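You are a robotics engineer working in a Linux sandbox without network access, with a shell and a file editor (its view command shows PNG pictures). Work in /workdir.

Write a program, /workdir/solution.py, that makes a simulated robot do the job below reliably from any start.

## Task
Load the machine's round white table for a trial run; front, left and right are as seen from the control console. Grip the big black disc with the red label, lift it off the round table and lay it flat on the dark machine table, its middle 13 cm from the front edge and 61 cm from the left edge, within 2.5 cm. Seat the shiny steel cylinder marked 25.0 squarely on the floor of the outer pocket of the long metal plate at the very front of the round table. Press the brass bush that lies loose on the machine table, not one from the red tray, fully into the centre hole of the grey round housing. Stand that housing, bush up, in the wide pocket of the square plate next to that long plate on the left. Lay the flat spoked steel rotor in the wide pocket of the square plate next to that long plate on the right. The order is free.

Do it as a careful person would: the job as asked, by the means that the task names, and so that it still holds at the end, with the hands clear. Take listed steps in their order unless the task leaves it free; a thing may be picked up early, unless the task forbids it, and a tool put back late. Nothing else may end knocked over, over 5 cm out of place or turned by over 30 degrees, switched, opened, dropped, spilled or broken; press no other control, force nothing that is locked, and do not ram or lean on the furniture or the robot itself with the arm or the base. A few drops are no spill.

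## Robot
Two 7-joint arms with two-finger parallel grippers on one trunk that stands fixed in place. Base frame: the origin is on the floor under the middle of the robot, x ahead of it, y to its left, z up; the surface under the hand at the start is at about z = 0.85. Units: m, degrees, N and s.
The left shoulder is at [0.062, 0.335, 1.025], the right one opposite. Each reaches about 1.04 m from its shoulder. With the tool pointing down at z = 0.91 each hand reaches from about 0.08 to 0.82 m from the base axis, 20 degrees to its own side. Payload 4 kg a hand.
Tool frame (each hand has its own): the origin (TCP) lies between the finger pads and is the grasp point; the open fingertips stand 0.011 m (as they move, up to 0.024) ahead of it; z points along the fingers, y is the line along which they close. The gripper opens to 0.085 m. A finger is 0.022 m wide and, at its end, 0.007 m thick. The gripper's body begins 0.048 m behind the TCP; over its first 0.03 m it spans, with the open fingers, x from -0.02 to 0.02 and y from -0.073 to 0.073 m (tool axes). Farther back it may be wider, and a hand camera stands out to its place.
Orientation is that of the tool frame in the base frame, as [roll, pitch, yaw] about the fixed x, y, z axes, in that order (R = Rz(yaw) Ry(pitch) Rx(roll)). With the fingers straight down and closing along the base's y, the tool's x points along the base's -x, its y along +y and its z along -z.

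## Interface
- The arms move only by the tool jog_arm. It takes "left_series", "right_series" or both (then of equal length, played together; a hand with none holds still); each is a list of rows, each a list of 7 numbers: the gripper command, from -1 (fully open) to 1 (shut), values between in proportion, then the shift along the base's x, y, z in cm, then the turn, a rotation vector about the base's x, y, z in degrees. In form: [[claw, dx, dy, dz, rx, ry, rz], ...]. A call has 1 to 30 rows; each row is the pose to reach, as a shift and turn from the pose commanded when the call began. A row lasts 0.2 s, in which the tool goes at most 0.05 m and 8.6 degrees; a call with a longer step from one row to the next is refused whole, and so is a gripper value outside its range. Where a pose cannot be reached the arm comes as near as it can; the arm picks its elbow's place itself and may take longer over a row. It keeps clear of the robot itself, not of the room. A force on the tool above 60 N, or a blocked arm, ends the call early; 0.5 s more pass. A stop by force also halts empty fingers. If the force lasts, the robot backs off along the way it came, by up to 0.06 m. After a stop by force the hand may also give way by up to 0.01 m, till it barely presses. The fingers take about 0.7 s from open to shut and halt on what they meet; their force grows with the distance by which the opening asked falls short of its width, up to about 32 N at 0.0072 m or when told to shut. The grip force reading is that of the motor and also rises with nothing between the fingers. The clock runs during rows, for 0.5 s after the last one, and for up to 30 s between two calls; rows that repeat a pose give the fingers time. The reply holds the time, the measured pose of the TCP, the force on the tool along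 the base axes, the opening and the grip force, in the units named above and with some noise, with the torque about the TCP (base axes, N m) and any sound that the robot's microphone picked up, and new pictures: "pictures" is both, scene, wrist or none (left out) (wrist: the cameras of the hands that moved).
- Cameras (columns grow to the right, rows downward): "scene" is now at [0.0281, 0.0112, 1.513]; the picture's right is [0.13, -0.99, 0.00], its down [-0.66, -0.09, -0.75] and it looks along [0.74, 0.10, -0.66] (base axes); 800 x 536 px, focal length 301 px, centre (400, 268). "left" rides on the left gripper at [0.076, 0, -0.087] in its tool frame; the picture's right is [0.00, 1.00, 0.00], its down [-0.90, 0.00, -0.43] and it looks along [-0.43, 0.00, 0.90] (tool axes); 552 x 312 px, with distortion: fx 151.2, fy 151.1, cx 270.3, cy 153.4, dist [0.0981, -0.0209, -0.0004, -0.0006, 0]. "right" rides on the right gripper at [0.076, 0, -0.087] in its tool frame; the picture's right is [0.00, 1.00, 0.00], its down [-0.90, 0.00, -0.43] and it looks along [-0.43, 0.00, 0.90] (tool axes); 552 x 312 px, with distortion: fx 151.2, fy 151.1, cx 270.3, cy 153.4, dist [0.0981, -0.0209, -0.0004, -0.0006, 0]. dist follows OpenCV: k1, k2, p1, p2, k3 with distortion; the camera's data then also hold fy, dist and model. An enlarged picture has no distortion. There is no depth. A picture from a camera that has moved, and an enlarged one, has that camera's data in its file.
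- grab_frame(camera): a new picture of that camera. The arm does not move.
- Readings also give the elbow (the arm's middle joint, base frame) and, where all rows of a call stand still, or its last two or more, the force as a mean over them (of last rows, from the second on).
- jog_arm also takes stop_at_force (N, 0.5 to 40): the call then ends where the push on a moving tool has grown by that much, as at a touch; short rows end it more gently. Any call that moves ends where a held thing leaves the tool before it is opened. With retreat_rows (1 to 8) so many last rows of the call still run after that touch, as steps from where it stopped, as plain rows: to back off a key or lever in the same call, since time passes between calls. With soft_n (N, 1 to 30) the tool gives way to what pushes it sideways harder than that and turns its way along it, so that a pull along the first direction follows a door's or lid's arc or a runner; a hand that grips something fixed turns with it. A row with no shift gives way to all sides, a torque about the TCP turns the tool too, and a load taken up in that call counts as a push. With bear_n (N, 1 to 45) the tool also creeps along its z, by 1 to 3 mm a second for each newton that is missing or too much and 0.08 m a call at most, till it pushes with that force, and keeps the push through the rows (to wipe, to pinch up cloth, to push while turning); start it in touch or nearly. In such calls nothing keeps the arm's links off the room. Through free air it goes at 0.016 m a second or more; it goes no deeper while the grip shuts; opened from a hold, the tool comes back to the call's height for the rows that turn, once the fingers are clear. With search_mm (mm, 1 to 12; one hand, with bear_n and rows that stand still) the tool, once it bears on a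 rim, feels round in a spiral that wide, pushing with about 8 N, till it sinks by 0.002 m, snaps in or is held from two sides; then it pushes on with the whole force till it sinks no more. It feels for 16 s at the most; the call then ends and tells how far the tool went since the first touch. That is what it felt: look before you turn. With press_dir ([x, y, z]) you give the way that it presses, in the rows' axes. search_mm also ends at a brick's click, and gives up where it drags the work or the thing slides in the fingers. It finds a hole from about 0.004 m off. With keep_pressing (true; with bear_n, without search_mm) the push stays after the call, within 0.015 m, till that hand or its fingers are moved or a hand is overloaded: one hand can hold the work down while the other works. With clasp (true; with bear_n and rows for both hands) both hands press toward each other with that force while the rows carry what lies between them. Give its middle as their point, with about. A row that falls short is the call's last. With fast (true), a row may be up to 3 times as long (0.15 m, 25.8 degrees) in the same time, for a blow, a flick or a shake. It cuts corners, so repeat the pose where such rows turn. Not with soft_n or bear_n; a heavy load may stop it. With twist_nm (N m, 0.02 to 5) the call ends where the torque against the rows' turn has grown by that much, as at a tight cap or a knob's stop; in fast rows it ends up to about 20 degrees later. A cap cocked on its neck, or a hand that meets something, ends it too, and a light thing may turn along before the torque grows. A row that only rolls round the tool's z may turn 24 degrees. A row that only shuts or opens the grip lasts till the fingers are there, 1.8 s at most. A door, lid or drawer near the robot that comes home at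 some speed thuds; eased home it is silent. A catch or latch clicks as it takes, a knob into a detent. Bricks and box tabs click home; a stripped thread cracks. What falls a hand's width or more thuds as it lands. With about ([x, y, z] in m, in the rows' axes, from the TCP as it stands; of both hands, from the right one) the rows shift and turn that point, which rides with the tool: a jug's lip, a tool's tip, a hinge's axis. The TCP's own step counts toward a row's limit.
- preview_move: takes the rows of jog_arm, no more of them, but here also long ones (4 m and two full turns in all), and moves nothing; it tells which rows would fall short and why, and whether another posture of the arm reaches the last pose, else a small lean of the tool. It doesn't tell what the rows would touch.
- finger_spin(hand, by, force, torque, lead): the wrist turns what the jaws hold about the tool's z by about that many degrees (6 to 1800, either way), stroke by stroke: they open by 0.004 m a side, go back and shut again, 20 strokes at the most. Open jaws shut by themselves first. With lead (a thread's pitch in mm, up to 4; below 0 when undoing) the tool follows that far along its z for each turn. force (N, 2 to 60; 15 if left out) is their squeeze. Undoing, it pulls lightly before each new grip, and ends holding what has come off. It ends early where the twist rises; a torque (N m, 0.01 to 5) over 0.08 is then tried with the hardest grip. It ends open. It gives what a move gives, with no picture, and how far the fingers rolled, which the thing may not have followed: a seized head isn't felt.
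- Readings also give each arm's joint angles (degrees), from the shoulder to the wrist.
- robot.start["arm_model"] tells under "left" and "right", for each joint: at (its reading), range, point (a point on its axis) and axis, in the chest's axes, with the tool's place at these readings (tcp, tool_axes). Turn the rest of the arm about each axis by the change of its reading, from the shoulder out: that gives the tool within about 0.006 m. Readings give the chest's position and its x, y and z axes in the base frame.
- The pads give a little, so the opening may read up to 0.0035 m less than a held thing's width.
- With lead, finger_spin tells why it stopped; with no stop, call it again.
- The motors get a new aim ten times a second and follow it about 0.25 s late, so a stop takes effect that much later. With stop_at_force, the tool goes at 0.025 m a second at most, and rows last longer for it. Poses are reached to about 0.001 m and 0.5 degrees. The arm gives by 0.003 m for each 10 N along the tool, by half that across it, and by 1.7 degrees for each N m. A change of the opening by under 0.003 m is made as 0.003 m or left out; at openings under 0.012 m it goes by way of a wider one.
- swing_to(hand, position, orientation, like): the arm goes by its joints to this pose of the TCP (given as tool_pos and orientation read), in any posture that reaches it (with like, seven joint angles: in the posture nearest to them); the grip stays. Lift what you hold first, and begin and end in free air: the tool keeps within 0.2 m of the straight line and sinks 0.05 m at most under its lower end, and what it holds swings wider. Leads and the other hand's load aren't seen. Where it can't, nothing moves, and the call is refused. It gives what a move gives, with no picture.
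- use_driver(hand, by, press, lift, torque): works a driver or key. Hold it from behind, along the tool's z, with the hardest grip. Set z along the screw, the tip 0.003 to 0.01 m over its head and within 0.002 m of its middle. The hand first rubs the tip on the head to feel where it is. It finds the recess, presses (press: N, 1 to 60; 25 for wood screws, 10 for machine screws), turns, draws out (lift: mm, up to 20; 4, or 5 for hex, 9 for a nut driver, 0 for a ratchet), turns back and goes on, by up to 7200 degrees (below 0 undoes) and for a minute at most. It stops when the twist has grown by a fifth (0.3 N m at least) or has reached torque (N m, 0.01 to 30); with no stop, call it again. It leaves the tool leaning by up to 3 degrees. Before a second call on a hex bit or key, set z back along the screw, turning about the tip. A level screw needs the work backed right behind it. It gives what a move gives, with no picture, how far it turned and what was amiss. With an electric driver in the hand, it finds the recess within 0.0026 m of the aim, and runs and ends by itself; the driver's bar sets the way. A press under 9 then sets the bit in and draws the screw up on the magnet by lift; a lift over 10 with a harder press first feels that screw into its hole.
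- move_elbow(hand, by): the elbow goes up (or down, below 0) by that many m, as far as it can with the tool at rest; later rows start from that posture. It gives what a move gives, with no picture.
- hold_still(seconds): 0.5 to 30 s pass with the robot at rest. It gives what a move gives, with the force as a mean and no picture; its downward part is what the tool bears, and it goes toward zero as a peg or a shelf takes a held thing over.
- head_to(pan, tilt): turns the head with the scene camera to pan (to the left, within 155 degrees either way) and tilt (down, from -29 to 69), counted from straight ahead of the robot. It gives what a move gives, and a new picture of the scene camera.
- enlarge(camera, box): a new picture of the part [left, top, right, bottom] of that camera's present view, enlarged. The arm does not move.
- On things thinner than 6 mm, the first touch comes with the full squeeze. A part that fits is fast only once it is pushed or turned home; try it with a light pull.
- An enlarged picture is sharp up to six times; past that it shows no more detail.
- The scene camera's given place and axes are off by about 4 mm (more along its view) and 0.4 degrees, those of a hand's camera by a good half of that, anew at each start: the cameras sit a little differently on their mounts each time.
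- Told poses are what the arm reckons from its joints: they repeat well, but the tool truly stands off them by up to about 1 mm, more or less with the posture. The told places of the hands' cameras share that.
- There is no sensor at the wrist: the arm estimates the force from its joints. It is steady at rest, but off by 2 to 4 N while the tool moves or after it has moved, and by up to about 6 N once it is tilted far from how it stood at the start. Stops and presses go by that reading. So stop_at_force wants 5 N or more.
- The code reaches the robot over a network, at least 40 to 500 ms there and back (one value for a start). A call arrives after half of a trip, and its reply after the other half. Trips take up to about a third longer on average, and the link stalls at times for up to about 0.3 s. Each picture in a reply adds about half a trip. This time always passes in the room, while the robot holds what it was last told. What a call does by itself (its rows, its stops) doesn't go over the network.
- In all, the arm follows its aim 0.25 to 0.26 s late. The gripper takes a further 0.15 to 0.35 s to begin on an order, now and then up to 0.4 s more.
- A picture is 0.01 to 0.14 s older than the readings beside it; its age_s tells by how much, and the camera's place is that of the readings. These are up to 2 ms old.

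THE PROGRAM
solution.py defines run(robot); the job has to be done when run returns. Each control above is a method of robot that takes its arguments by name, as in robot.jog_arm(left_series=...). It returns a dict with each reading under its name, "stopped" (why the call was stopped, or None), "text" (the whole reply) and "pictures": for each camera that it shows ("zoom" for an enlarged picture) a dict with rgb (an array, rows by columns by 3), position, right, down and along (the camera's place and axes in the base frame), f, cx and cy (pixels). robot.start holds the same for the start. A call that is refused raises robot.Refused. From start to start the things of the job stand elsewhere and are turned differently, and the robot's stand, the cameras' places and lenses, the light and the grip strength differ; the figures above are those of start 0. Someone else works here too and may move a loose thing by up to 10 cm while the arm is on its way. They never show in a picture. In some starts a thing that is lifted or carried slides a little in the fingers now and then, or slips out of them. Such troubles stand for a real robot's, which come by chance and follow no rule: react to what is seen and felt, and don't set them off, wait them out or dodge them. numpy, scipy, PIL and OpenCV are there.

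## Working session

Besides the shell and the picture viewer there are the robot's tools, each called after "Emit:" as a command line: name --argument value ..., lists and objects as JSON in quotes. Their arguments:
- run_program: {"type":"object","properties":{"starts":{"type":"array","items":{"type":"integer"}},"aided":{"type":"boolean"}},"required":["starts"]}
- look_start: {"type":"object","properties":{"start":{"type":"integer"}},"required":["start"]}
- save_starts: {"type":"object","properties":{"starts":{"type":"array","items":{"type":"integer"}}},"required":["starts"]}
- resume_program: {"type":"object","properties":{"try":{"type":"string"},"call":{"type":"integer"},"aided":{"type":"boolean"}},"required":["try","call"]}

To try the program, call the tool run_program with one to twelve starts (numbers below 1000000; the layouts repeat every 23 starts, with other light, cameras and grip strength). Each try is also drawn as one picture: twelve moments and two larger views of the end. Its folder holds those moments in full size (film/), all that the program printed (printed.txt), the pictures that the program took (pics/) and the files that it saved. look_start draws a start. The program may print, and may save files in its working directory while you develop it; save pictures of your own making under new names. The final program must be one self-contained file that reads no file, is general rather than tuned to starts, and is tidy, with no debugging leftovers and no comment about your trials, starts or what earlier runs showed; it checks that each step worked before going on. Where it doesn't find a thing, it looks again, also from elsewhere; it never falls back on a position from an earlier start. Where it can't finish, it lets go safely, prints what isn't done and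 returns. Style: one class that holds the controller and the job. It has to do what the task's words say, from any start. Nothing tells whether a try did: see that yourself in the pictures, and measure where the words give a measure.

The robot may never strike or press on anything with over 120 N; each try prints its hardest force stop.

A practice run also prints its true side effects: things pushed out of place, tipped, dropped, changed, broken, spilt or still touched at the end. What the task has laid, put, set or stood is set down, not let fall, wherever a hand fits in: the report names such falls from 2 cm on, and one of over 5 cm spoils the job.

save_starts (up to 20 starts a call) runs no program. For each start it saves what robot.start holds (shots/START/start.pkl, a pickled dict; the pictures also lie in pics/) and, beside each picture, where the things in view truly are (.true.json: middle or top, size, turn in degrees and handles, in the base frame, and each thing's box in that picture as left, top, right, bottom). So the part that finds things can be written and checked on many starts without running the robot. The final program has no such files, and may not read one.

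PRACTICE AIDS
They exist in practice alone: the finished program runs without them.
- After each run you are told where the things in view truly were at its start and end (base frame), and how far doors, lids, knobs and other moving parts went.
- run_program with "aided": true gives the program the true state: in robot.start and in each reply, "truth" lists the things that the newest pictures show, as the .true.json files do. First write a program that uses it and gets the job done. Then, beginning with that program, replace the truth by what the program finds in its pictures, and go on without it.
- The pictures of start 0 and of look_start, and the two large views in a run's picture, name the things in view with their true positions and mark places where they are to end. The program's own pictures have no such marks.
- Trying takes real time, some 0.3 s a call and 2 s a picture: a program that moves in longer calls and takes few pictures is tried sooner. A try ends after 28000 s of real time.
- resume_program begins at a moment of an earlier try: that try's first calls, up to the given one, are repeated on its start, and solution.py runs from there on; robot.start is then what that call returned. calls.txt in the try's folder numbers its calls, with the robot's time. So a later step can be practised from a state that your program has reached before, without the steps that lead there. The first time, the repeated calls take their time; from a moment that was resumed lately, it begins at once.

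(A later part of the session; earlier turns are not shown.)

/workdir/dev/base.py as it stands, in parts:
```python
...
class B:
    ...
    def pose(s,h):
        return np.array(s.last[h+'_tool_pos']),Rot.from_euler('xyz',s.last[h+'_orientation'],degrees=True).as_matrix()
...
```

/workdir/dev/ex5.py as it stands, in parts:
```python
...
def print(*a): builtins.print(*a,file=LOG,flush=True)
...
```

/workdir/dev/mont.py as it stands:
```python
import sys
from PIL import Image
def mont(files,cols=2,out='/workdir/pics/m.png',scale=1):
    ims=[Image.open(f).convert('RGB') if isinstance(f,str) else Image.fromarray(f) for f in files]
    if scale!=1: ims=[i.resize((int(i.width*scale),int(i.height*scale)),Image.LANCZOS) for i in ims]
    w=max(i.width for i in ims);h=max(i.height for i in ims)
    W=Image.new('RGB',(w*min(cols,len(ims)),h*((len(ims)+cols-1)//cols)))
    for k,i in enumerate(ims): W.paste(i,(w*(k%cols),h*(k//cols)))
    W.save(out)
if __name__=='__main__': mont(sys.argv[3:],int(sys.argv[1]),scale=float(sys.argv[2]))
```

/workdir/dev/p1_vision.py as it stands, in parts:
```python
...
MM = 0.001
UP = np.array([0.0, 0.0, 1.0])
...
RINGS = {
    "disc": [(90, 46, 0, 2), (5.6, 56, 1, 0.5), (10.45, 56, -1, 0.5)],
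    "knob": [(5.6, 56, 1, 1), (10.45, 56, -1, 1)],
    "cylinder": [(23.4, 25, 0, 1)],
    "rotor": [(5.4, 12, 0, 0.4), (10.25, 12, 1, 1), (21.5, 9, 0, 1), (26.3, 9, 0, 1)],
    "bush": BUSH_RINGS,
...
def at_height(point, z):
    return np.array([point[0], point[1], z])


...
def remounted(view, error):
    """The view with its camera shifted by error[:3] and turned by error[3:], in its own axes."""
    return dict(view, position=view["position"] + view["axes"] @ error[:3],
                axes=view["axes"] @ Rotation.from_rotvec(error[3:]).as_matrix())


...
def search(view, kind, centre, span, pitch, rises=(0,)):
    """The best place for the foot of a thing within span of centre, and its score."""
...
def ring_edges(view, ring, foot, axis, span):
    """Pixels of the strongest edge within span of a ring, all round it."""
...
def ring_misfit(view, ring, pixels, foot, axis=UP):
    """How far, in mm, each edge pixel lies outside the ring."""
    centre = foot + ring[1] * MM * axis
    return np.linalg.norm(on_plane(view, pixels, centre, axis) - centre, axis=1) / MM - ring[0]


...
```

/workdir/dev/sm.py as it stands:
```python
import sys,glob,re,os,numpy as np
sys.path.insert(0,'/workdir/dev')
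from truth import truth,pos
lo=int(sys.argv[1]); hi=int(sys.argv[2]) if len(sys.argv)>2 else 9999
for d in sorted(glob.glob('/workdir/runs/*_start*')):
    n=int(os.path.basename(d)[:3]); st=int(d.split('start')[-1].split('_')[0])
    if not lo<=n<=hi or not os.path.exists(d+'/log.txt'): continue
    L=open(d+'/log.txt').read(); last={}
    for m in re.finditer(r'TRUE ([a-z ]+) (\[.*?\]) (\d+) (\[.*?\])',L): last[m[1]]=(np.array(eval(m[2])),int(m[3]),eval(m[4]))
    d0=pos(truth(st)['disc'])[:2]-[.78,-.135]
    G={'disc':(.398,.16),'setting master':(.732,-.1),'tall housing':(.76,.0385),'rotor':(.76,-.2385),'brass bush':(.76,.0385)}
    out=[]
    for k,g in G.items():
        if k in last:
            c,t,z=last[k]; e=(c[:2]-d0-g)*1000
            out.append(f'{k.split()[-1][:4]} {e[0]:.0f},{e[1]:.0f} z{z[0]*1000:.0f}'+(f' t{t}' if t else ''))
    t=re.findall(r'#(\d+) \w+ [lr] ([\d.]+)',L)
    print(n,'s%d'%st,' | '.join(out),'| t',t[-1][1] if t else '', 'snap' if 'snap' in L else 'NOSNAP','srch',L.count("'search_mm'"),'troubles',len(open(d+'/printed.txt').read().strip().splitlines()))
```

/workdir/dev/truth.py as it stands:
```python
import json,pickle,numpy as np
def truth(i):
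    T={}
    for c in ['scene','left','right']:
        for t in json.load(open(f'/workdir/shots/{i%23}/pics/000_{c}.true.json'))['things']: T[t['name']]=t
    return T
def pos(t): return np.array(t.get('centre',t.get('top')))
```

Emit:
run_program --starts '[1,2,3,4,5,6]' --aided true

```text
start 1: the program ran to its end; ended at 97 s after 45 calls; force stops 0; side effects: none; picture: runs/011_start1/film.png
truly, at the start (base frame, m): disc middle [0.68, -0.135, 0.967], turned -90.0 degrees; machine table front top [0.298, -0.14, 0.85], turned -90.0 degrees; setting master middle [0.198, -0.056, 0.862], turned 171.0 degrees; first housing nest top [0.632, -0.1, 0.93], turned 180.0 degrees; tall housing middle [0.213, -0.144, 0.865], turned -41.0 degrees; sixth wide nest top [0.66, 0.038, 0.929], turned 150.0 degrees; rotor middle [0.356, -0.471, 0.856], turned 37.0 degrees; first wide nest top [0.66, -0.239, 0.929], turned -150.0 degrees; index button middle [0.506, -0.3, 0.911], slid to -0.0 (shut 0.0, open 0.005); ram button middle [0.506, -0.355, 0.911], slid to -0.0 (shut 0.0, open 0.005); brass bush middle [0.35, -0.24, 0.856], turned -90.0 degrees; gauge button middle [0.506, -0.41, 0.911], slid to -0.0 (shut 0.0, open 0.005); cycle button middle [0.506, -0.465, 0.911], slid to -0.0 (shut 0.0, open 0.005); reset button middle [0.506, -0.52, 0.911], slid to -0.0 (shut 0.0, open 0.005); housing middle [0.766, 0.132, 0.943], turned -52.0 degrees; emergency stop middle [0.506, -0.585, 0.932], slid to 0.0 (shut 0.0, open 0.008)
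truly, at the end (base frame, m): disc middle [0.68, -0.135, 0.967], turned -90.0 degrees; machine table front top [0.298, -0.14, 0.85], turned -90.0 degrees; setting master middle [0.198, -0.056, 0.862], turned 171.0 degrees; first housing nest top [0.632, -0.1, 0.93], turned 180.0 degrees; tall housing middle [0.213, -0.144, 0.865], turned -41.0 degrees; sixth wide nest top [0.66, 0.038, 0.929], turned 150.0 degrees; rotor middle [0.356, -0.471, 0.856], turned 37.0 degrees; first wide nest top [0.66, -0.239, 0.929], turned -150.0 degrees; emergency stop middle [0.506, -0.585, 0.932], slid to 0.0 (shut 0.0, open 0.008); lamp switch middle [0.506, -0.66, 0.916], turned to 90.0 degrees (shut 0.0, open 90.0); reset button middle [0.506, -0.52, 0.911], slid to -0.0 (shut 0.0, open 0.005); housing middle [0.485, 0.584, 0.867], turned -6.0 degrees; housing middle [0.485, 0.645, 0.867], turned -43.0 degrees; cycle button middle [0.506, -0.465, 0.911], slid to -0.0 (shut 0.0, open 0.005); brass bush middle [0.468, 0.499, 0.86], turned -90.0 degrees; housing middle [0.485, 0.706, 0.867], turned -80.0 degrees
truly, parts that move: index button slides from 0 (shut) to 5 (open) mm: -0 at the start, -0 to -0 on the way, -0 at the end; ram button slides from 0 (shut) to 5 (open) mm: -0 at the start, -0 to -0 on the way, -0 at the end; gauge button slides from 0 (shut) to 5 (open) mm: -0 at the start, -0 to -0 on the way, -0 at the end; cycle button slides from 0 (shut) to 5 (open) mm: -0 at the start, -0 to -0 on the way, -0 at the end; reset button slides from 0 (shut) to 5 (open) mm: -0 at the start, -0 to -0 on the way, -0 at the end; emergency stop slides from 0 (shut) to 8 (open) mm: 0 at the start, 0 to 0 on the way, 0 at the end; lamp switch turns from 0 (shut) to 90 (open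) degrees: 90 at the start, 90 to 90 on the way, 90 at the end; near box flap turns from 0 (shut) to 175 (open) degrees: 158.1 at the start, 158.1 to 158.1 on the way, 158.1 at the end
Trying to look round: the left arm did not get there: it fell short
Trying to look round: the left arm did not get there: it fell short
Trying to look round: the left arm did not get there: it fell short

start 2: the program ran to its end; ended at 603 s after 268 calls; force stops 0; side effects: none; picture: runs/011_start2/film.png
truly, at the start (base frame, m): disc middle [0.73, -0.135, 0.967], turned -90.0 degrees; machine table front top [0.348, -0.14, 0.85], turned -90.0 degrees; setting master middle [0.456, -0.153, 0.862], turned -38.0 degrees; first housing nest top [0.682, -0.1, 0.93], turned 180.0 degrees; tall housing middle [0.365, -0.161, 0.865], turned -49.0 degrees; sixth wide nest top [0.71, 0.038, 0.929], turned 150.0 degrees; rotor middle [0.441, -0.475, 0.856], turned -138.0 degrees; first wide nest top [0.71, -0.239, 0.929], turned -150.0 degrees; brass bush middle [0.4, -0.24, 0.856], turned -90.0 degrees; index button middle [0.556, -0.3, 0.911], slid to -0.0 (shut 0.0, open 0.005); ram button middle [0.556, -0.355, 0.911], slid to -0.0 (shut 0.0, open 0.005); gauge button middle [0.556, -0.41, 0.911], slid to -0.0 (shut 0.0, open 0.005); housing middle [0.816, 0.132, 0.943], turned -52.0 degrees
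truly, at the end (base frame, m): disc middle [0.318, 0.16, 0.878], turned -90.0 degrees; machine table front top [0.348, -0.14, 0.85], turned -90.0 degrees; setting master middle [0.629, -0.111, 0.961], turned -42.0 degrees; first housing nest top [0.682, -0.1, 0.93], turned 180.0 degrees; tall housing middle [0.706, 0.038, 0.944], turned 9.0 degrees; sixth wide nest top [0.71, 0.038, 0.929], turned 150.0 degrees; rotor middle [0.378, -0.33, 0.856], turned -48.0 degrees; first wide nest top [0.71, -0.239, 0.929], turned -150.0 degrees; emergency stop middle [0.556, -0.585, 0.932], slid to 0.0 (shut 0.0, open 0.008); lamp switch middle [0.556, -0.66, 0.916], turned to 90.0 degrees (shut 0.0, open 90.0); reset button middle [0.556, -0.52, 0.911], slid to -0.0 (shut 0.0, open 0.005); housing middle [0.535, 0.584, 0.867], turned -6.0 degrees; housing middle [0.535, 0.645, 0.867], turned -43.0 degrees; brass bush middle [0.518, 0.499, 0.86], turned -90.0 degrees; cycle button middle [0.556, -0.465, 0.911], slid to -0.0 (shut 0.0, open 0.005); housing middle [0.535, 0.706, 0.867], turned -80.0 degrees
truly, parts that move: index button slides from 0 (shut) to 5 (open) mm: -0 at the start, -0 to -0 on the way, -0 at the end; ram button slides from 0 (shut) to 5 (open) mm: -0 at the start, -0 to -0 on the way, -0 at the end; gauge button slides from 0 (shut) to 5 (open) mm: -0 at the start, -0 to -0 on the way, -0 at the end; emergency stop slides from 0 (shut) to 8 (open) mm: 0 at the start, 0 to 0 on the way, 0 at the end; lamp switch turns from 0 (shut) to 90 (open) degrees: 90 at the start, 90 to 90 on the way, 90 at the end; reset button slides from 0 (shut) to 5 (open) mm: -0 at the start, -0 to -0 on the way, -0 at the end; cycle button slides from 0 (shut) to 5 (open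) mm: -0 at the start, -0 to -0 on the way, -0 at the end; near box flap turns from 0 (shut) to 175 (open) degrees: 158.1 at the start, 158.1 to 158.1 on the way, 158.1 at the end
Trying to seat the cylinder: the cylinder is not seated in its pocket
Trying to seat the cylinder: the cylinder is not to be found
Trying to seat the cylinder: the cylinder is not to be found
Trying to lay the rotor in its pocket: the wide pocket is not where it should be
Trying to lay the rotor in its pocket: the wide pocket is not where it should be
Trying to lay the rotor in its pocket: the wide pocket is not where it should be

start 3: the program ran to its end; ended at 393 s after 178 calls; force stops 0; side effects: none; picture: runs/011_start3/film.png
truly, at the start (base frame, m): disc middle [0.78, -0.135, 0.967], turned -90.0 degrees; machine table front top [0.398, -0.14, 0.85], turned -90.0 degrees; setting master middle [0.36, -0.088, 0.862], turned -55.0 degrees; first housing nest top [0.732, -0.1, 0.93], turned 180.0 degrees; tall housing middle [0.349, -0.18, 0.865], turned 65.0 degrees; sixth wide nest top [0.76, 0.038, 0.929], turned 150.0 degrees; rotor middle [0.506, -0.405, 0.856], turned 162.0 degrees; first wide nest top [0.76, -0.239, 0.929], turned -150.0 degrees; brass bush middle [0.45, -0.24, 0.856], turned -90.0 degrees; index button middle [0.606, -0.3, 0.911], slid to -0.0 (shut 0.0, open 0.005); ram button middle [0.606, -0.355, 0.911], slid to -0.0 (shut 0.0, open 0.005); gauge button middle [0.606, -0.41, 0.911], slid to -0.0 (shut 0.0, open 0.005); cycle button middle [0.606, -0.465, 0.911], slid to -0.0 (shut 0.0, open 0.005); reset button middle [0.606, -0.52, 0.911], slid to -0.0 (shut 0.0, open 0.005)
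truly, at the end (base frame, m): disc middle [0.401, 0.162, 0.878], turned -90.0 degrees; machine table front top [0.398, -0.14, 0.85], turned -90.0 degrees; setting master middle [0.732, -0.1, 0.942], turned -55.0 degrees; first housing nest top [0.732, -0.1, 0.93], turned 180.0 degrees; tall housing middle [0.76, 0.039, 0.944], turned 65.0 degrees; sixth wide nest top [0.76, 0.038, 0.929], turned 150.0 degrees; rotor middle [0.759, -0.238, 0.935], turned -167.0 degrees; first wide nest top [0.76, -0.239, 0.929], turned -150.0 degrees; emergency stop middle [0.606, -0.585, 0.932], slid to 0.0 (shut 0.0, open 0.008); lamp switch middle [0.606, -0.66, 0.916], turned to 90.0 degrees (shut 0.0, open 90.0); reset button middle [0.606, -0.52, 0.911], slid to -0.0 (shut 0.0, open 0.005); housing middle [0.585, 0.584, 0.867], turned -6.0 degrees; housing middle [0.585, 0.645, 0.867], turned -43.0 degrees; brass bush middle [0.568, 0.499, 0.86], turned -90.0 degrees; cycle button middle [0.606, -0.465, 0.911], slid to -0.0 (shut 0.0, open 0.005); housing middle [0.585, 0.706, 0.867], turned -80.0 degrees
truly, parts that move: index button slides from 0 (shut) to 5 (open) mm: -0 at the start, -0 to -0 on the way, -0 at the end; ram button slides from 0 (shut) to 5 (open) mm: -0 at the start, -0 to -0 on the way, -0 at the end; gauge button slides from 0 (shut) to 5 (open) mm: -0 at the start, -0 to -0 on the way, -0 at the end; cycle button slides from 0 (shut) to 5 (open) mm: -0 at the start, -0 to -0 on the way, -0 at the end; reset button slides from 0 (shut) to 5 (open) mm: -0 at the start, -0 to -0 on the way, -0 at the end; emergency stop slides from 0 (shut) to 8 (open) mm: 0 at the start, 0 to 0 on the way, 0 at the end; lamp switch turns from 0 (shut) to 90 (open) degrees: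 90 at the start, 90 to 90 on the way, 90 at the end; round table turns from 0 (shut) to 360 (open) degrees: -0 at the start, -0 to -0 on the way, -0 at the end

start 4: the program ran to its end; ended at 476 s after 195 calls; force stops 0; side effects: none; picture: runs/011_start4/film.png
truly, at the start (base frame, m): disc middle [0.68, -0.135, 0.967], turned -90.0 degrees; machine table front top [0.298, -0.14, 0.85], turned -90.0 degrees; setting master middle [0.395, -0.356, 0.862], turned 166.0 degrees; first housing nest top [0.632, -0.1, 0.93], turned 180.0 degrees; tall housing middle [0.371, -0.13, 0.865], turned 46.0 degrees; sixth wide nest top [0.66, 0.039, 0.929], turned 150.0 degrees; rotor middle [0.403, -0.531, 0.856], turned -141.0 degrees; first wide nest top [0.66, -0.238, 0.929], turned -150.0 degrees; ram button middle [0.506, -0.355, 0.911], slid to -0.0 (shut 0.0, open 0.005); gauge button middle [0.506, -0.41, 0.911], slid to -0.0 (shut 0.0, open 0.005); index button middle [0.506, -0.3, 0.911], slid to -0.0 (shut 0.0, open 0.005); cycle button middle [0.506, -0.465, 0.911], slid to -0.0 (shut 0.0, open 0.005); reset button middle [0.506, -0.52, 0.911], slid to -0.0 (shut 0.0, open 0.005); emergency stop middle [0.506, -0.585, 0.932], slid to 0.0 (shut 0.0, open 0.008); brass bush middle [0.35, -0.24, 0.856], turned -90.0 degrees; lamp switch middle [0.506, -0.66, 0.916], turned to 90.0 degrees (shut 0.0, open 90.0)
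truly, at the end (base frame, m): disc middle [0.3, 0.159, 0.878], turned -90.0 degrees; machine table front top [0.298, -0.14, 0.85], turned -90.0 degrees; setting master middle [0.633, -0.1, 0.945], turned 166.0 degrees; first housing nest top [0.632, -0.1, 0.93], turned 180.0 degrees; tall housing middle [0.661, 0.039, 0.944], turned 101.0 degrees; sixth wide nest top [0.66, 0.039, 0.929], turned 150.0 degrees; rotor middle [0.661, -0.239, 0.935], turned -113.0 degrees; first wide nest top [0.66, -0.238, 0.929], turned -150.0 degrees; emergency stop middle [0.506, -0.585, 0.932], slid to 0.0 (shut 0.0, open 0.008); lamp switch middle [0.506, -0.66, 0.916], turned to 90.0 degrees (shut 0.0, open 90.0); reset button middle [0.506, -0.52, 0.911], slid to -0.0 (shut 0.0, open 0.005); housing middle [0.485, 0.584, 0.867], turned -6.0 degrees; housing middle [0.485, 0.645, 0.867], turned -43.0 degrees; cycle button middle [0.506, -0.465, 0.911], slid to -0.0 (shut 0.0, open 0.005); brass bush middle [0.468, 0.499, 0.86], turned -90.0 degrees; housing middle [0.485, 0.706, 0.867], turned -80.0 degrees
truly, parts that move: ram button slides from 0 (shut) to 5 (open) mm: -0 at the start, -0 to -0 on the way, -0 at the end; gauge button slides from 0 (shut) to 5 (open) mm: -0 at the start, -0 to -0 on the way, -0 at the end; index button slides from 0 (shut) to 5 (open) mm: -0 at the start, -0 to -0 on the way, -0 at the end; cycle button slides from 0 (shut) to 5 (open) mm: -0 at the start, -0 to -0 on the way, -0 at the end; reset button slides from 0 (shut) to 5 (open) mm: -0 at the start, -0 to -0 on the way, -0 at the end; emergency stop slides from 0 (shut) to 8 (open) mm: 0 at the start, 0 to 0 on the way, 0 at the end; lamp switch turns from 0 (shut) to 90 (open) degrees: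 90 at the start, 90 to 90 on the way, 90 at the end; near box flap turns from 0 (shut) to 175 (open) degrees: 158.1 at the start, 158.1 to 158.1 on the way, 158.1 at the end
Trying to look round: the housing has been moved

start 5: the program ran to its end; ended at 442 s after 198 calls; force stops 0; side effects: none; picture: runs/011_start5/film.png
truly, at the start (base frame, m): disc middle [0.68, -0.135, 0.967], turned -90.0 degrees; machine table front top [0.298, -0.14, 0.85], turned -90.0 degrees; setting master middle [0.309, 0.011, 0.862], turned 145.0 degrees; first housing nest top [0.632, -0.1, 0.93], turned 180.0 degrees; tall housing middle [0.254, -0.166, 0.865], turned -133.0 degrees; sixth wide nest top [0.66, 0.039, 0.929], turned 150.0 degrees; rotor middle [0.204, -0.553, 0.856], turned 143.0 degrees; first wide nest top [0.66, -0.238, 0.929], turned -150.0 degrees; housing middle [0.766, 0.132, 0.943], turned -52.0 degrees; brass bush middle [0.35, -0.24, 0.856], turned -90.0 degrees; index button middle [0.506, -0.3, 0.911], slid to -0.0 (shut 0.0, open 0.005); ram button middle [0.506, -0.355, 0.911], slid to -0.0 (shut 0.0, open 0.005); gauge button middle [0.506, -0.41, 0.911], slid to -0.0 (shut 0.0, open 0.005); brass bush middle [0.468, 0.431, 0.86], turned -90.0 degrees; brass bush middle [0.508, 0.431, 0.86], turned -90.0 degrees; cycle button middle [0.506, -0.465, 0.911], slid to -0.0 (shut 0.0, open 0.005)
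truly, at the end (base frame, m): disc middle [0.299, 0.159, 0.878], turned -90.0 degrees; machine table front top [0.298, -0.14, 0.85], turned -90.0 degrees; setting master middle [0.632, -0.1, 0.942], turned 144.0 degrees; first housing nest top [0.632, -0.1, 0.93], turned -180.0 degrees; tall housing middle [0.66, 0.038, 0.944], turned -63.0 degrees; sixth wide nest top [0.66, 0.038, 0.929], turned 150.0 degrees; rotor middle [0.66, -0.24, 0.935], turned 174.0 degrees; first wide nest top [0.66, -0.239, 0.929], turned -150.0 degrees; emergency stop middle [0.506, -0.585, 0.932], slid to 0.0 (shut 0.0, open 0.008); lamp switch middle [0.506, -0.66, 0.916], turned to 90.0 degrees (shut 0.0, open 90.0); reset button middle [0.506, -0.52, 0.911], slid to -0.0 (shut 0.0, open 0.005); housing middle [0.485, 0.584, 0.867], turned -6.0 degrees; housing middle [0.485, 0.645, 0.867], turned -43.0 degrees; cycle button middle [0.506, -0.465, 0.911], slid to -0.0 (shut 0.0, open 0.005); brass bush middle [0.468, 0.499, 0.86], turned -90.0 degrees; housing middle [0.485, 0.706, 0.867], turned -80.0 degrees
truly, parts that move: index button slides from 0 (shut) to 5 (open) mm: -0 at the start, -0 to -0 on the way, -0 at the end; ram button slides from 0 (shut) to 5 (open) mm: -0 at the start, -0 to -0 on the way, -0 at the end; gauge button slides from 0 (shut) to 5 (open) mm: -0 at the start, -0 to -0 on the way, -0 at the end; cycle button slides from 0 (shut) to 5 (open) mm: -0 at the start, -0 to -0 on the way, -0 at the end; emergency stop slides from 0 (shut) to 8 (open) mm: 0 at the start, 0 to 0 on the way, 0 at the end; lamp switch turns from 0 (shut) to 90 (open) degrees: 90 at the start, 90 to 90 on the way, 90 at the end; reset button slides from 0 (shut) to 5 (open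) mm: -0 at the start, -0 to -0 on the way, -0 at the end; near box flap turns from 0 (shut) to 175 (open) degrees: 158.1 at the start, 158.1 to 158.1 on the way, 158.1 at the end
Trying to look round: the left arm did not get there: it fell short

start 6: the program ran to its end; ended at 617 s after 294 calls; force stops 0; side effects: none; picture: runs/011_start6/film.png
truly, at the start (base frame, m): disc middle [0.73, -0.085, 0.967], turned -90.0 degrees; machine table front top [0.348, -0.09, 0.85], turned -90.0 degrees; setting master middle [0.257, -0.2, 0.862], turned -101.0 degrees; first housing nest top [0.682, -0.05, 0.93], turned 180.0 degrees; tall housing middle [0.432, -0.047, 0.865], turned -114.0 degrees; sixth wide nest top [0.71, 0.088, 0.929], turned 150.0 degrees; rotor middle [0.455, -0.438, 0.856], turned 152.0 degrees; first wide nest top [0.71, -0.189, 0.929], turned -150.0 degrees; index button middle [0.556, -0.25, 0.911], slid to -0.0 (shut 0.0, open 0.005); ram button middle [0.556, -0.305, 0.911], slid to -0.0 (shut 0.0, open 0.005); brass bush middle [0.4, -0.19, 0.856], turned -90.0 degrees; gauge button middle [0.556, -0.36, 0.911], slid to -0.0 (shut 0.0, open 0.005); cycle button middle [0.556, -0.415, 0.911], slid to -0.0 (shut 0.0, open 0.005); reset button middle [0.556, -0.47, 0.911], slid to -0.0 (shut 0.0, open 0.005); emergency stop middle [0.556, -0.535, 0.932], slid to 0.0 (shut 0.0, open 0.008)
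truly, at the end (base frame, m): disc middle [0.315, 0.209, 0.878], turned -91.0 degrees; machine table front top [0.348, -0.09, 0.85], turned -90.0 degrees; setting master middle [0.626, -0.063, 0.963], turned -87.0 degrees; first housing nest top [0.682, -0.05, 0.93], turned 180.0 degrees; tall housing middle [0.376, 0.059, 0.865], turned -143.0 degrees; sixth wide nest top [0.71, 0.088, 0.929], turned 150.0 degrees; rotor middle [0.375, -0.262, 0.856], turned -163.0 degrees; first wide nest top [0.71, -0.189, 0.929], turned -150.0 degrees; emergency stop middle [0.556, -0.535, 0.932], slid to 0.0 (shut 0.0, open 0.008); lamp switch middle [0.556, -0.61, 0.916], turned to 90.0 degrees (shut 0.0, open 90.0); brass bush middle [0.518, 0.549, 0.86], turned -90.0 degrees; housing middle [0.535, 0.634, 0.867], turned -6.0 degrees; brass bush middle [0.518, 0.515, 0.86], turned -90.0 degrees; reset button middle [0.556, -0.47, 0.911], slid to -0.0 (shut 0.0, open 0.005); housing middle [0.535, 0.695, 0.867], turned -43.0 degrees; brass bush middle [0.518, 0.481, 0.86], turned -90.0 degrees
truly, parts that move: index button slides from 0 (shut) to 5 (open) mm: -0 at the start, -0 to -0 on the way, -0 at the end; ram button slides from 0 (shut) to 5 (open) mm: -0 at the start, -0 to -0 on the way, -0 at the end; gauge button slides from 0 (shut) to 5 (open) mm: -0 at the start, -0 to -0 on the way, -0 at the end; cycle button slides from 0 (shut) to 5 (open) mm: -0 at the start, -0 to -0 on the way, -0 at the end; reset button slides from 0 (shut) to 5 (open) mm: -0 at the start, -0 to -0 on the way, -0 at the end; emergency stop slides from 0 (shut) to 8 (open) mm: 0 at the start, 0 to 0 on the way, 0 at the end; lamp switch turns from 0 (shut) to 90 (open) degrees: 90 at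 the start, 90 to 90 on the way, 90 at the end; near box flap turns from 0 (shut) to 175 (open) degrees: 158.1 at the start, 158.1 to 158.1 on the way, 158.1 at the end
Trying to seat the cylinder: the cylinder is not seated in its pocket
Trying to seat the cylinder: the cylinder is not to be found
Trying to seat the cylinder: the cylinder is not to be found
Trying to lay the rotor in its pocket: the rotor is not where it should be
Trying to lay the rotor in its pocket: the wide pocket is not where it should be
Trying to lay the rotor in its pocket: the rotor slipped out of the fingers
Trying to put the bush into the housing: the bush slipped out of the fingers
Trying to stand the housing in its pocket: the bushed housing slipped out of the fingers
Trying to stand the housing in its pocket: the wide pocket is not where it should be
Trying to stand the housing in its pocket: the wide pocket is not where it should be
```

```bash
cd /workdir && python3 dev/sm.py 11; grep -h "search round" runs/011*/log.txt; for s in 1 5; do echo s$s; grep -B3 -m1 '!! calibrate' runs/011_start$s/log.txt | grep jog| cut -c1-150; done; grep "jog" runs/011_start1/log.txt | head -4 | cut -c1-150; echo s4; grep -B5 -m1 '!! calibrate' runs/011_start4/log.txt | cut -c1-150; grep -A2 "fit_mount" runs/011_start2/log.txt | head -3 | cut -c1-170; ls runs/011_start2/pics | grep png | head -19 | tail -4
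```

```text
11 s1 disc 382,-295 z939 | mast -434,44 z850 | hous -447,-182 z850 | roto -304,-232 z850 | bush -310,-278 z850 | t 97.1 NOSNAP srch 0 troubles 3
11 s2 disc -30,0 z850 | mast -53,-11 z935 t34 | hous -4,-1 z929 | roto -332,-92 z850 | bush -4,-1 z945 | t 602.6 snap srch 2 troubles 6
11 s3 disc 3,2 z850 | mast 0,0 z930 | hous 0,1 z929 | roto -1,1 z929 | bush 0,1 z945 | t 393.2 snap srch 2 troubles 0
11 s4 disc 2,-1 z850 | mast 1,0 z931 t4 | hous 1,1 z929 | roto 1,-1 z929 | bush 1,1 z945 | t 475.3 snap srch 2 troubles 1
11 s5 disc 1,-1 z850 | mast 0,0 z930 | hous 0,-1 z929 | roto 0,-2 z929 | bush 0,-1 z945 | t 441.8 snap srch 2 troubles 1
11 s6 disc -33,-1 z850 | mast -56,-13 z935 t38 | hous -334,-30 z850 | roto -335,-74 z850 | bush -334,-30 z866 | t 616.5 snap srch 2 troubles 10
    = search round table [940.8 -132.2 925.0] 0.4 -> ([880.8 -87.2 933.0],0.8007)
    = search round table [940.8 -132.2 925.0] 0.4 -> ([880.8 -87.2 933.0],0.8024)
    = search round table [940.8 -132.2 925.0] 0.4 -> ([880.8 -87.2 933.0],0.8009)
    = search round table [940.8 -132.2 925.0] 0.4 -> ([935.8 -97.2 933.0],0.8001)
    = search round table [940.8 -132.2 925.0] 0.4 -> ([985.8 -97.2 925.0],0.8035)
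    = search round table [940.8 -132.2 925.0] 0.4 -> ([895.8 -92.2 925.0],0.803)
    = search round table [940.8 -132.2 925.0] 0.4 -> ([895.8 -92.2 925.0],0.8042)
    = search round table [940.8 -132.2 925.0] 0.4 -> ([890.8 -107.2 933.0],0.8088)
    = search round table [940.8 -132.2 925.0] 0.4 -> ([890.8 -107.2 933.0],0.8112)
    = search round table [940.8 -132.2 925.0] 0.4 -> ([925.8 -42.2 933.0],0.7749)
s1
s5
      #18 jog_a l 45.5 [218.6 -145.0 925.6] (-179.9,-22.5,-21.9) F (-0.2,1.9,1.3) w 85.2 J (-72,-31,-140,101,-2,41,-51)  
          #8 jog_a l 21.7 [187.4 -97.2 925.0] (-179.9,-18,-65) F (-0.7,-0.7,1.3) w 85.2 J (-58,-32,-108,114,-48,45,38)  
      #10 jog_a l 24.2 [194.4 -102.1 1045.4] (-179.9,-18,-65) F (-0.3,-0.3,2) w 85.2 J (-49,-26,-96,99,-34,63,26)  
      #12 jog_a l 29.0 [245.6 -111.1 925.3] (179.9,-17.9,-135) F (0.1,0.1,0.6) w 85.2 J (-96,-35,-131,96,-47,69,116)  
      #14 jog_a l 32.4 [212.5 -143.7 927.3] (-179.9,5.1,-135.1) F (1.2,0.1,0.7) w 85.2 J (-84,-38,-140,83,-20,69,81)  
s4
      #16 jog_a l 41.5 [333.9 -77.0 925.2] (-180,-29.8,-55.6) F (3.3,0.5,2.9) w 85.2 J (42,18,-18,120,28,14,-27)  
         TRUE tall housing [0.31, -0.118, 0.865] 0 [0.85, 0.88]
      #17 enlarge left
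         TRUE tall housing [0.295, -0.115, 0.865] 0 [0.85, 0.88]
      = search housing [371.5 -131.2 850.0] 0.015 -> ([383.5 -140.2 846.0],0.2198)
      !! calibrate RuntimeError('the housing has been moved')
      = fit_mount (6.1,22.5,1,1.5) [365.4 -159.2 850.0] -> ((0.0006064,-0.0004968,0.001392,0.004505,0.0006364,-0.001694),[365.2 -160.8 849.5],0.1397)
    #22 jog_a l 52.3 [302.7 722.9 1046.3] (179.9,-14.6,0) F (-1.1,0.9,-0.6) w 85.3 J (-41,19,36,89,-26,74,83)  
    #23 enlarge left
030_zoom.png
032_zoom.png
037_zoom.png
039_zoom.png
```

```bash
cd /workdir && grep -B6 -m1 '!! ' runs/011_start1/log.txt | cut -c1-150; grep  "pick disc" runs/011_start[26]/log.txt | grep '> pick' | cut -c1-100;  python3 dev/mont.py 3 0.6 runs/011_start2/pics/032_zoom.png runs/011_start6/pics/032_zoom.png runs/011_start3/pics/032_zoom.png; echo; grep -B4 -A4 'slipped' runs/011_start6/log.txt | grep "jog\|TRUE" | sed 's/^ *//; s/ J ([^)]*)//' | cut -c1-210
```

```text
    #22 jog_a l 52.8 [319.9 600.0 1119.3] (179.9,-9.7,0.1) F (-0.3,-1.5,1.6) w 85.2 J (-106,43,-112,88,41,96,1)  
    > unwind left
      #23 swing l 59.3 [320.2 599.7 1119.8] (179.9,-10,0.1) F (0.6,-2.2,0.8) w 85.2 J (-48,4,5,90,-8,80,54)  
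    #24 jog_a l 61.5 [240.0 727.3 1046.7] (-179.9,-15,0.3) F (0.5,-0.1,2.2) w 85.2 J (-65,15,14,92,-19,72,84)  
    #25 enlarge left
    #26 jog_a l 66.5 [178.1 363.5 986.5] (-179.4,-15,0.3) F (-0.5,-0.1,1.1) w 85.2 J (-23,-38,4,141,-4,63,27)  
    !! measure_table RuntimeError('the left arm did not get there: it fell short')
runs/011_start2/log.txt:  > pick disc [317.8 159.8 850.0] range(-60, 61, 10)
runs/011_start6/log.txt:  > pick disc [314.7 209.1 850.0] range(-60, 61, 10)

TRUE rotor [0.376, -0.262, 0.868] 0 [0.862, 0.874]
#172 jog_a r 345.4 [385.6 -247.6 924.1] (179.9,-12.3,2.3) F (0.4,-0.1,2.6) w 2.7  stopped in row 4 (right hand): the held thing left the tool; the commanded pose is now the measured one
TRUE rotor [0.375, -0.262, 0.856] 0 [0.85, 0.862]
#184 jog_a r 367.3 [400.8 -188.8 879.4] (180,0.1,50.2) F (1.7,-1.8,1.5) w 20.9  
TRUE brass bush [0.4, -0.19, 0.857] 1 [0.85, 0.863]
#185 jog_a r 369.3 [400.5 -188.8 891.5] (179.9,0.1,50.2) F (-0.9,-1.2,-0.2) w 0.0  stopped in row 5 (right hand): the held thing left the tool; the commanded pose is now the measured one
TRUE brass bush [0.399, -0.189, 0.857] 3 [0.849, 0.864]
#186 jog_a r 371.1 [400.5 -188.8 891.4] (180,0.1,50.2) F (-1,-1,-0.2) w 8.0  
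TRUE brass bush [0.399, -0.189, 0.856] 0 [0.85, 0.863]
#187 jog_a r 372.8 [400.8 -189.1 926.4] (179.9,0.1,50.2) F (-0.5,0.3,0.8) w 8.0  
TRUE brass bush [0.43, -0.047, 0.873] 0 [0.866, 0.879]
#234 jog_a r 479.4 [430.6 -46.3 896.2] (-179.8,-12.2,-0.1) F (2.3,-0.1,5.8) w 35.7  
TRUE tall housing [0.429, -0.05, 0.865] 0 [0.85, 0.88]
TRUE brass bush [0.429, -0.05, 0.873] 0 [0.866, 0.879]
#235 jog_a r 481.2 [429.9 -46.5 894.9] (179.8,-12.2,0) F (0.8,-1.1,2.6) w 43.3  
TRUE tall housing [0.428, -0.048, 0.865] 0 [0.85, 0.88]
TRUE brass bush [0.428, -0.048, 0.873] 0 [0.866, 0.879]
```

View /workdir/pics/m.png

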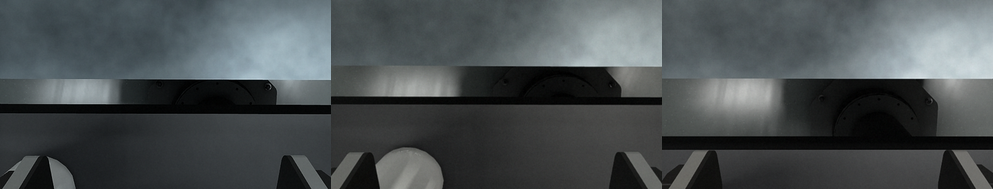

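```bash
cd /workdir && cat > dev/held.py <<'E'
"""prints how held parts sat in the fingers (tool-heading frame: ahead, across, foot below TCP, tilt) whenever it changed"""
import sys,re,glob,numpy as np
NAME={'disc':'disc','cylinder':'setting master','rotor':'rotor','bush':'brass bush','housing':'tall housing','bushed housing':'tall housing'}
for pat in sys.argv[1:]:
  for d in sorted(glob.glob(f'/workdir/runs/{pat}')):
    L=open(d+'/log.txt').read().splitlines(); kind=None; T={}; out=[]; pend=None; prev=None
    def flush():
        global prev
        n,p,h,w=pend; c,t,z=T[NAME[kind]]; r=c*1000-p
        W={'disc':22,'cylinder':48,'rotor':54,'bush':21}.get(kind,48)
        if w>W+3 or np.hypot(*r[:2])>40: return
        a=np.radians(h); v=np.array([r[0]*np.cos(a)+r[1]*np.sin(a),-r[0]*np.sin(a)+r[1]*np.cos(a),p[2]-z[0]*1000,t])
        if prev is None or abs(v-prev).max()>2.1: out[-1].append(f'#{n} '+','.join(f'{x:.0f}' for x in v)+f' w{w:.0f}'+(f' foot{z[0]*1000:.0f}' if prev is not None else '')); prev=v
    for l in L:
        m=re.search(r'TRUE ([a-z ]+) (\[.*?\]) (\d+) (\[.*?\])',l)
        if m: T[m[1]]=(np.array(eval(m[2])),int(m[3]),eval(m[4])); continue
        if pend and kind and NAME[kind] in T: flush()
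        pend=None
        m=re.search(r'> pick ([a-z ]+) \[',l)
        if m: kind=m[1]; prev=None; out.append([kind])
        if '> release' in l or 'slipped' in l: kind=None
        m=re.search(r'#(\d+) jog_a \w [\d.]+ \[(.*?)\] \(.*?,.*?,(.*?)\).* w ([\d.]+)',l)
        if m: pend=(m[1],np.array(list(map(float,m[2].split()))),float(m[3]),float(m[4]))
    for o in out:
        if len(o)>2: print(d.split('/')[-1],' | '.join(o))
E
python3 dev/held.py '01[01]*'; grep -B8 -m1 "rotor is not where" runs/011_start6/log.txt | grep -v ">" | sed 's/^ *//'| cut -c1-140; echo; grep -B3 -A6 -m1 "search_mm" runs/011_start4/log.txt | sed 's/^ *//; s/ J ([^)]*)//'| cut -c1-250
```

```text
011_start4 disc | #66 1,-0,71,0 w23 | #68 1,-0,75,0 w23 foot928
011_start4 cylinder | #84 0,-1,34,0 w48 | #86 1,-1,37,0 w48 foot976 | #95 0,-1,38,4 w48 foot931
011_start6 cylinder | #67 -2,-1,34,0 w48 | #69 -1,-0,37,0 w48 foot975
011_start6 rotor | #148 -2,0,22,0 w53 | #151 -2,-0,25,1 w53 foot976
011_start6 rotor | #170 -1,-1,23,0 w53 | #172 -11,-14,74,0 w3 foot850
011_start6 bush | #184 -1,-0,29,1 w21 | #185 -1,1,42,3 w0 foot849
011_start6 bushed housing | #233 -0,-0,34,0 w44 | #234 -2,-4,46,0 w36 foot850
#112 jog_a r 224.2 [413.4 -426.5 991.4] (180,-17.9,-15) F (0.9,-0.1,2.5) w 68.0 J (-30,0,-14,120,0,42,1)  
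#113 jog_a r 226.2 [456.7 -436.9 991.1] (179.9,-12.2,0.1) F (1.1,-0.8,-0.3) w 68.0 J (-35,11,-20,108,0,51,16)  
#114 jog_a r 230.9 [456.9 -437.5 891.2] (180,-12.2,0) F (0.3,-0.7,1.3) w 68.0 J (-32,20,-17,118,5,31,12) {'stop_at_force': 10} 
TRUE rotor [0.442, -0.347, 0.856] 0 [0.85, 0.862]
#115 enlarge right
!! sight RuntimeError('the rotor is not where it should be')

#93 jog_a r 222.0 [630.0 -98.7 981.3] (179.9,-12.1,-21.1) F (-1.3,-0.2,-3.4) w 47.5  
#94 jog_a r 225.5 [630.2 -98.4 975.6] (179.9,-12.1,-21.1) F (0.2,0.3,-1.4) w 47.5 {'stop_at_force': 8} stopped in row 12 (right hand): the force on the tool changed by as much as was asked; the commanded pose now 
TRUE setting master [0.63, -0.099, 0.951] 0 [0.939, 0.964]
#95 jog_a r 234.0 [632.9 -98.9 969.3] (178.7,-11.8,-20.2) F (-1.1,1,-1.6) w 47.5 {'bear_n': 12, 'search_mm': 3} stopped in row 4 (right hand): it sank and bears again, or is held from two sides; the commanded pose is now t
TRUE setting master [0.633, -0.1, 0.945] 4 [0.931, 0.96]
> release 
#96 jog_a r 236.0 [633.3 -99.1 969.8] (178.7,-11.9,-20.4) F (-0.8,0.9,0.5) w 57.1  
#97 jog_a r 238.0 [633.0 -98.8 1004.5] (178.7,-11.9,-20.4) F (-0.3,0,-0.8) w 57.1  
> inspect right cylinder [632.0 -98.8 930.0]
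#98 jog_a r 240.2 [633.1 -98.9 1004.2] (178.7,-11.8,-20.4) F (-0.3,0,-0.9) w 85.2  
```

```bash
cd /workdir && cat > dev/ds.py <<'E'
"""offline dataset of hand-camera zooms from run logs"""
import re,glob,json,numpy as np,sys
from PIL import Image
exec(open('/workdir/dev/p1_vision.py').read()); exec(open('/workdir/dev/p2_job.py').read())
NAME={'disc':'disc','knob':'disc','cylinder':'setting master','rotor':'rotor','bush':'brass bush','housing':'tall housing','bushed housing':'tall housing'}
def load(png,err=None):
    j=json.load(open(png[:-4]+'.json')); j['rgb']=np.array(Image.open(png).convert('RGB'))
    for a,b in (('f','focal_px'),('f','fx'),('along','forward')):
        if a not in j and b in j: j[a]=j[b]
    l,_,r=np.linalg.svd(np.column_stack([j[k] for k in('right','down','along')]))
    v=dict(j,position=np.array(j['position']),axes=l@r)
    return remounted(v,err if err is not None else np.zeros(6))
def zooms(pat):
    for d in sorted(glob.glob(f'/workdir/runs/{pat}')):
        files=sorted(glob.glob(d+'/pics/*_zoom.png'),key=lambda f:int(f.split('/')[-1].split('_')[0])); k=-1; err={}; T={}; stack=[]; cur=None; pose={}
        for l in open(d+'/log.txt'):
            m=re.search(r'TRUE ([a-z ]+) (\[.*?\]) (\d+) (\[.*?\])',l)
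            if m: T[m[1]]=(np.array(eval(m[2])),int(m[3]),eval(m[4])); continue
            depth=(len(l)-len(l.lstrip()))//2
            m=re.match(r' *> (\w+)',l)
            if m: stack=stack[:depth]+[m[1]]
            m=re.search(r'#(\d+) jog_a (\w) [\d.]+ \[(.*?)\] \(.*?,(.*?),(.*?)\)',l)
            if m: pose[m[2]]=(np.array(list(map(float,m[3].split())))/1000,float(m[5]),-float(m[4]))
            m=re.search(r'#(\d+) enlarge (\w+)',l)
            if m: k+=1; cur=(int(m[1]),m[2],stack[:depth]); cam=m[2]
            m=re.search(r'= fit_mount .*-> \(\((.*?)\)',l)
            if m: err[cam]=np.array(eval(m[1]))
            m=re.search(r'= search ([a-z ]+) \[(.*?)\].*-> \(\[(.*?)\],(.*?)\)',l)
            if m and cur and k<len(files):
                A=lambda s:np.array(list(map(float,s.split())))/1000
                yield dict(run=d.split('/')[-1],n=cur[0],cam=cur[1],stack=cur[2],model=m[1],guess=A(m[2]),found=A(m[3]),score=float(m[4]),true=T.get(NAME.get(m[1])),T=dict(T),file=files[k],err=err.get(cur[1]),pose=pose.get(cur[1][0]))
                cur=None
E
cat runs/011_start2/pics/032_zoom.json | tr -d ' \n' | cut -c1-500; echo
cat > dev/t4.py <<'E'
from ds import *
for z in zooms('01[01]*'):
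    if z['model'] in('cylinder','bush') and 'sight' in z['stack'] and z['score']>.3:
        v=load(z['file'],z['err']); foot=z['found'].copy(); ring=RINGS[z['model']][-1]
        # slide along ray to true height
        top=foot+ring[1]*MM*UP; ray=top-v['position']; foot=foot+ray*(z['true'][2][0]-foot[2])/ray[2]
        for span in(1,.6):
            px=ring_edges(v,ring,foot,UP,span*MM)
            r=least_squares(lambda x:ring_misfit(v,ring,px,foot+at_height(x,0)*MM)-x[2],[0,0,0],loss='cauchy',f_scale=.2)
            foot=foot+at_height(r.x,0)*MM
        print(z['run'],z['n'],z['model'],'held' if 'load_offset' in z['stack'] else 'free','dr %.2f'%r.x[2],'mad %.2f'%np.median(abs(r.fun)),len(px),np.round((foot-z['true'][0])[:2]*1000,1),'s %.2f'%z['score'])
E
cd dev; python3 t4.py
```

```text
{"position":[0.2539,0.1633,1.1499],"right":[0.006,-1.0,0.0015],"down":[-0.9822,-0.0056,0.1874],"along":[-0.1874,-0.0026,-0.9822],"f":537.6,"cx":278.3,"cy":170.7,"age_s":0.021}

010_start0 69 cylinder free dr -0.16 mad 0.04 107 [1.8 0.3] s 0.90
010_start0 76 cylinder held dr -0.20 mad 0.05 96 [1.7 0.4] s 0.69
010_start0 126 bush free dr -0.15 mad 0.01 120 [ 1.8 -0.1] s 0.99
010_start0 132 bush held dr -0.22 mad 0.03 120 [ 1.4 -0.1] s 0.97
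011_start2 67 cylinder free dr 0.19 mad 0.03 112 [-0.6  0.8] s 0.91
011_start2 82 cylinder free dr 0.20 mad 0.03 89 [-0.3  0.5] s 0.81
011_start2 89 cylinder held dr 0.27 mad 0.03 85 [-1.3  1.2] s 0.72
011_start2 212 bush free dr 0.00 mad 0.02 114 [-0.6  0.8] s 0.95
011_start2 219 bush held dr 0.21 mad 0.10 107 [-0.2  1.1] s 0.75
011_start3 69 cylinder free dr -0.46 mad 0.04 100 [ 0.6 -1.1] s 0.86
011_start3 76 cylinder held dr -0.11 mad 0.09 96 [ 0.3 -1.3] s 0.52
011_start3 125 bush free dr -0.30 mad 0.04 120 [ 0.3 -1. ] s 0.93
011_start3 132 bush held dr -0.12 mad 0.13 100 [ 0.9 -0.4] s 0.80
011_start4 82 cylinder free dr 0.18 mad 0.04 116 [0.  1.1] s 0.85
011_start4 89 cylinder held dr 0.19 mad 0.05 91 [-0.5  1.4] s 0.68
011_start4 135 bush free dr -0.03 mad 0.06 119 [0.1 1.4] s 0.83
011_start4 142 bush held dr 0.03 mad 0.04 108 [-1.   1.5] s 0.69
011_start5 85 cylinder free dr 0.20 mad 0.10 92 [0.3 0. ] s 0.89
011_start5 92 cylinder held dr -0.03 mad 0.04 100 [-0.4  0.8] s 0.71
011_start5 141 bush free dr 0.17 mad 0.10 118 [0.6 0.6] s 0.91
011_start5 147 bush held dr -0.19 mad 0.06 107 [0.3 0.9] s 0.71
011_start6 65 cylinder free dr 0.40 mad 0.03 96 [0.1 1.5] s 0.80
011_start6 73 cylinder held dr 0.26 mad 0.04 93 [0.2 0.4] s 0.65
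011_start6 182 bush free dr 0.05 mad 0.01 120 [0.4 0.5] s 0.98
011_start6 197 bush free dr 0.05 mad 0.00 120 [0.3 0.3] s 0.64
011_start6 204 bush held dr 0.07 mad 0.04 94 [-0.1  0.3] s 0.78
```

```bash
cd /workdir && cat > dev/srch.py <<'E'
import sys,re,glob,numpy as np
for pat in sys.argv[1:]:
  for d in sorted(glob.glob(f'/workdir/runs/{pat}')):
    prev=None; L=open(d+'/log.txt').read().splitlines(); out=[]
    for i,l in enumerate(L):
        m=re.search(r'#(\d+) jog_a \w ([\d.]+) \[(.*?)\].* F \((.*?)\) w ([\d.]+)',l)
        if not m: continue
        cur=(float(m[2]),np.array(list(map(float,m[3].split()))))
        if 'bear_n' in l and (float(m[5])>5 or "'bear_n': 3" in l or "'bear_n': 4" in l):
            w=float(m[5]); t=''
            for k in L[i+1:i+3]:
                mm=re.search(r'TRUE (setting master|brass bush) \[.*?\] (\d+) \[(.*?),',k)
                if mm: t=f't{mm[2]} z{mm[3][2:]}'
            out.append(f"{'cyl' if w>40 else 'bush' if w>5 else 'press'} #{m[1]} {cur[0]-prev[0]:.0f}s d={np.round(cur[1]-prev[1],1).tolist()} z{cur[1][2]} {t} {re.sub(r'stopped in row . .* hand.: ','',l.split('}')[-1].strip())[:22]}".replace(', ',','))
        prev=cur
    print(d.split('/')[-1][4:],' | '.join(out))
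E
python3 dev/srch.py '01[01]*'; sed -n '/#170 /,/#173 /p;/#231 /,/#234 /p' runs/011_start6/log.txt | grep "jog\|TRUE" | sed 's/^ *//; s/ J ([^)]*)//' | cut -c1-130
```

```text
start0 cyl #85 6s d=[0.1,-0.4,-8.9] z963.9 t0 z93 it sank and bears agai | bush #137 17s d=[-2.1,1.4,-4.4] z896.0 t0 z867  | press #147 4s d=[0.6,0.2,-1.7] z902.7 t0 z866 heard: snap
start1 
start2 cyl #98 17s d=[-1.1,3.6,-0.3] z989.3 t0 z956  | bush #227 17s d=[-3.7,0.9,-3.4] z896.2 t1 z867  | press #237 4s d=[0.1,0.4,-1.4] z902.9 t0 z866 heard: snap
start3 cyl #82 9s d=[1.2,-1.2,-8.7] z963.6 t0 z93 it sank and bears agai | bush #137 17s d=[-2.2,1.9,-3.5] z896.3 t1 z867  | press #147 4s d=[-0.2,0.0,-1.4] z902.7 t0 z866 heard: snap
start4 cyl #95 8s d=[2.7,-0.5,-6.3] z969.3 t4 z931 it sank and bears agai | bush #150 17s d=[3.7,0.3,-3.4] z896.4 t0 z867  | press #160 4s d=[-0.2,0.3,-1.2] z903.2 t0 z866 heard: snap
start5 cyl #101 7s d=[0.8,0.6,-9.0] z963.8 t0 z93 it sank and bears agai | bush #155 17s d=[-2.2,-1.2,-3.6] z896.0 t0 z867  | press #165 4s d=[0.3,-0.1,-1.6] z902.8 t0 z866 heard: snap
start6 cyl #82 17s d=[-0.4,3.1,-0.1] z992.5 t0 z956  | bush #208 17s d=[-3.1,-1.9,-4.9] z896.0 t0 z867  | press #220 4s d=[0.3,0.2,-1.6] z902.4 t0 z866 heard: snap
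#170 jog_a r 342.2 [377.4 -261.1 872.9] (-180,-12.2,0) F (0,-1.7,2.4) w 53.2  
#171 jog_a r 344.0 [377.8 -260.8 884.9] (-180,-12.2,0) F (-0.2,-2.7,1.3) w 53.2  
TRUE rotor [0.376, -0.262, 0.868] 0 [0.862, 0.874]
#172 jog_a r 345.4 [385.6 -247.6 924.1] (179.9,-12.3,2.3) F (0.4,-0.1,2.6) w 2.7  stopped in row 4 (right hand): the held thing le
TRUE rotor [0.375, -0.262, 0.856] 0 [0.85, 0.862]
#173 jog_a r 347.7 [385.5 -247.4 924.3] (179.9,-12.3,2.4) F (0,-0.4,2.4) w 85.1  
#232 jog_a r 475.7 [430.5 -46.6 883.1] (-179.9,-12.1,0) F (0.3,-1,1.7) w 62.3 {'stop_at_force': 8} 
#233 jog_a r 477.6 [430.5 -46.6 883.5] (-179.8,-12.1,-0.1) F (0.2,-1,1.7) w 44.5  
TRUE tall housing [0.43, -0.047, 0.865] 0 [0.85, 0.88]
TRUE brass bush [0.43, -0.047, 0.873] 0 [0.866, 0.879]
#234 jog_a r 479.4 [430.6 -46.3 896.2] (-179.8,-12.2,-0.1) F (2.3,-0.1,5.8) w 35.7  
```

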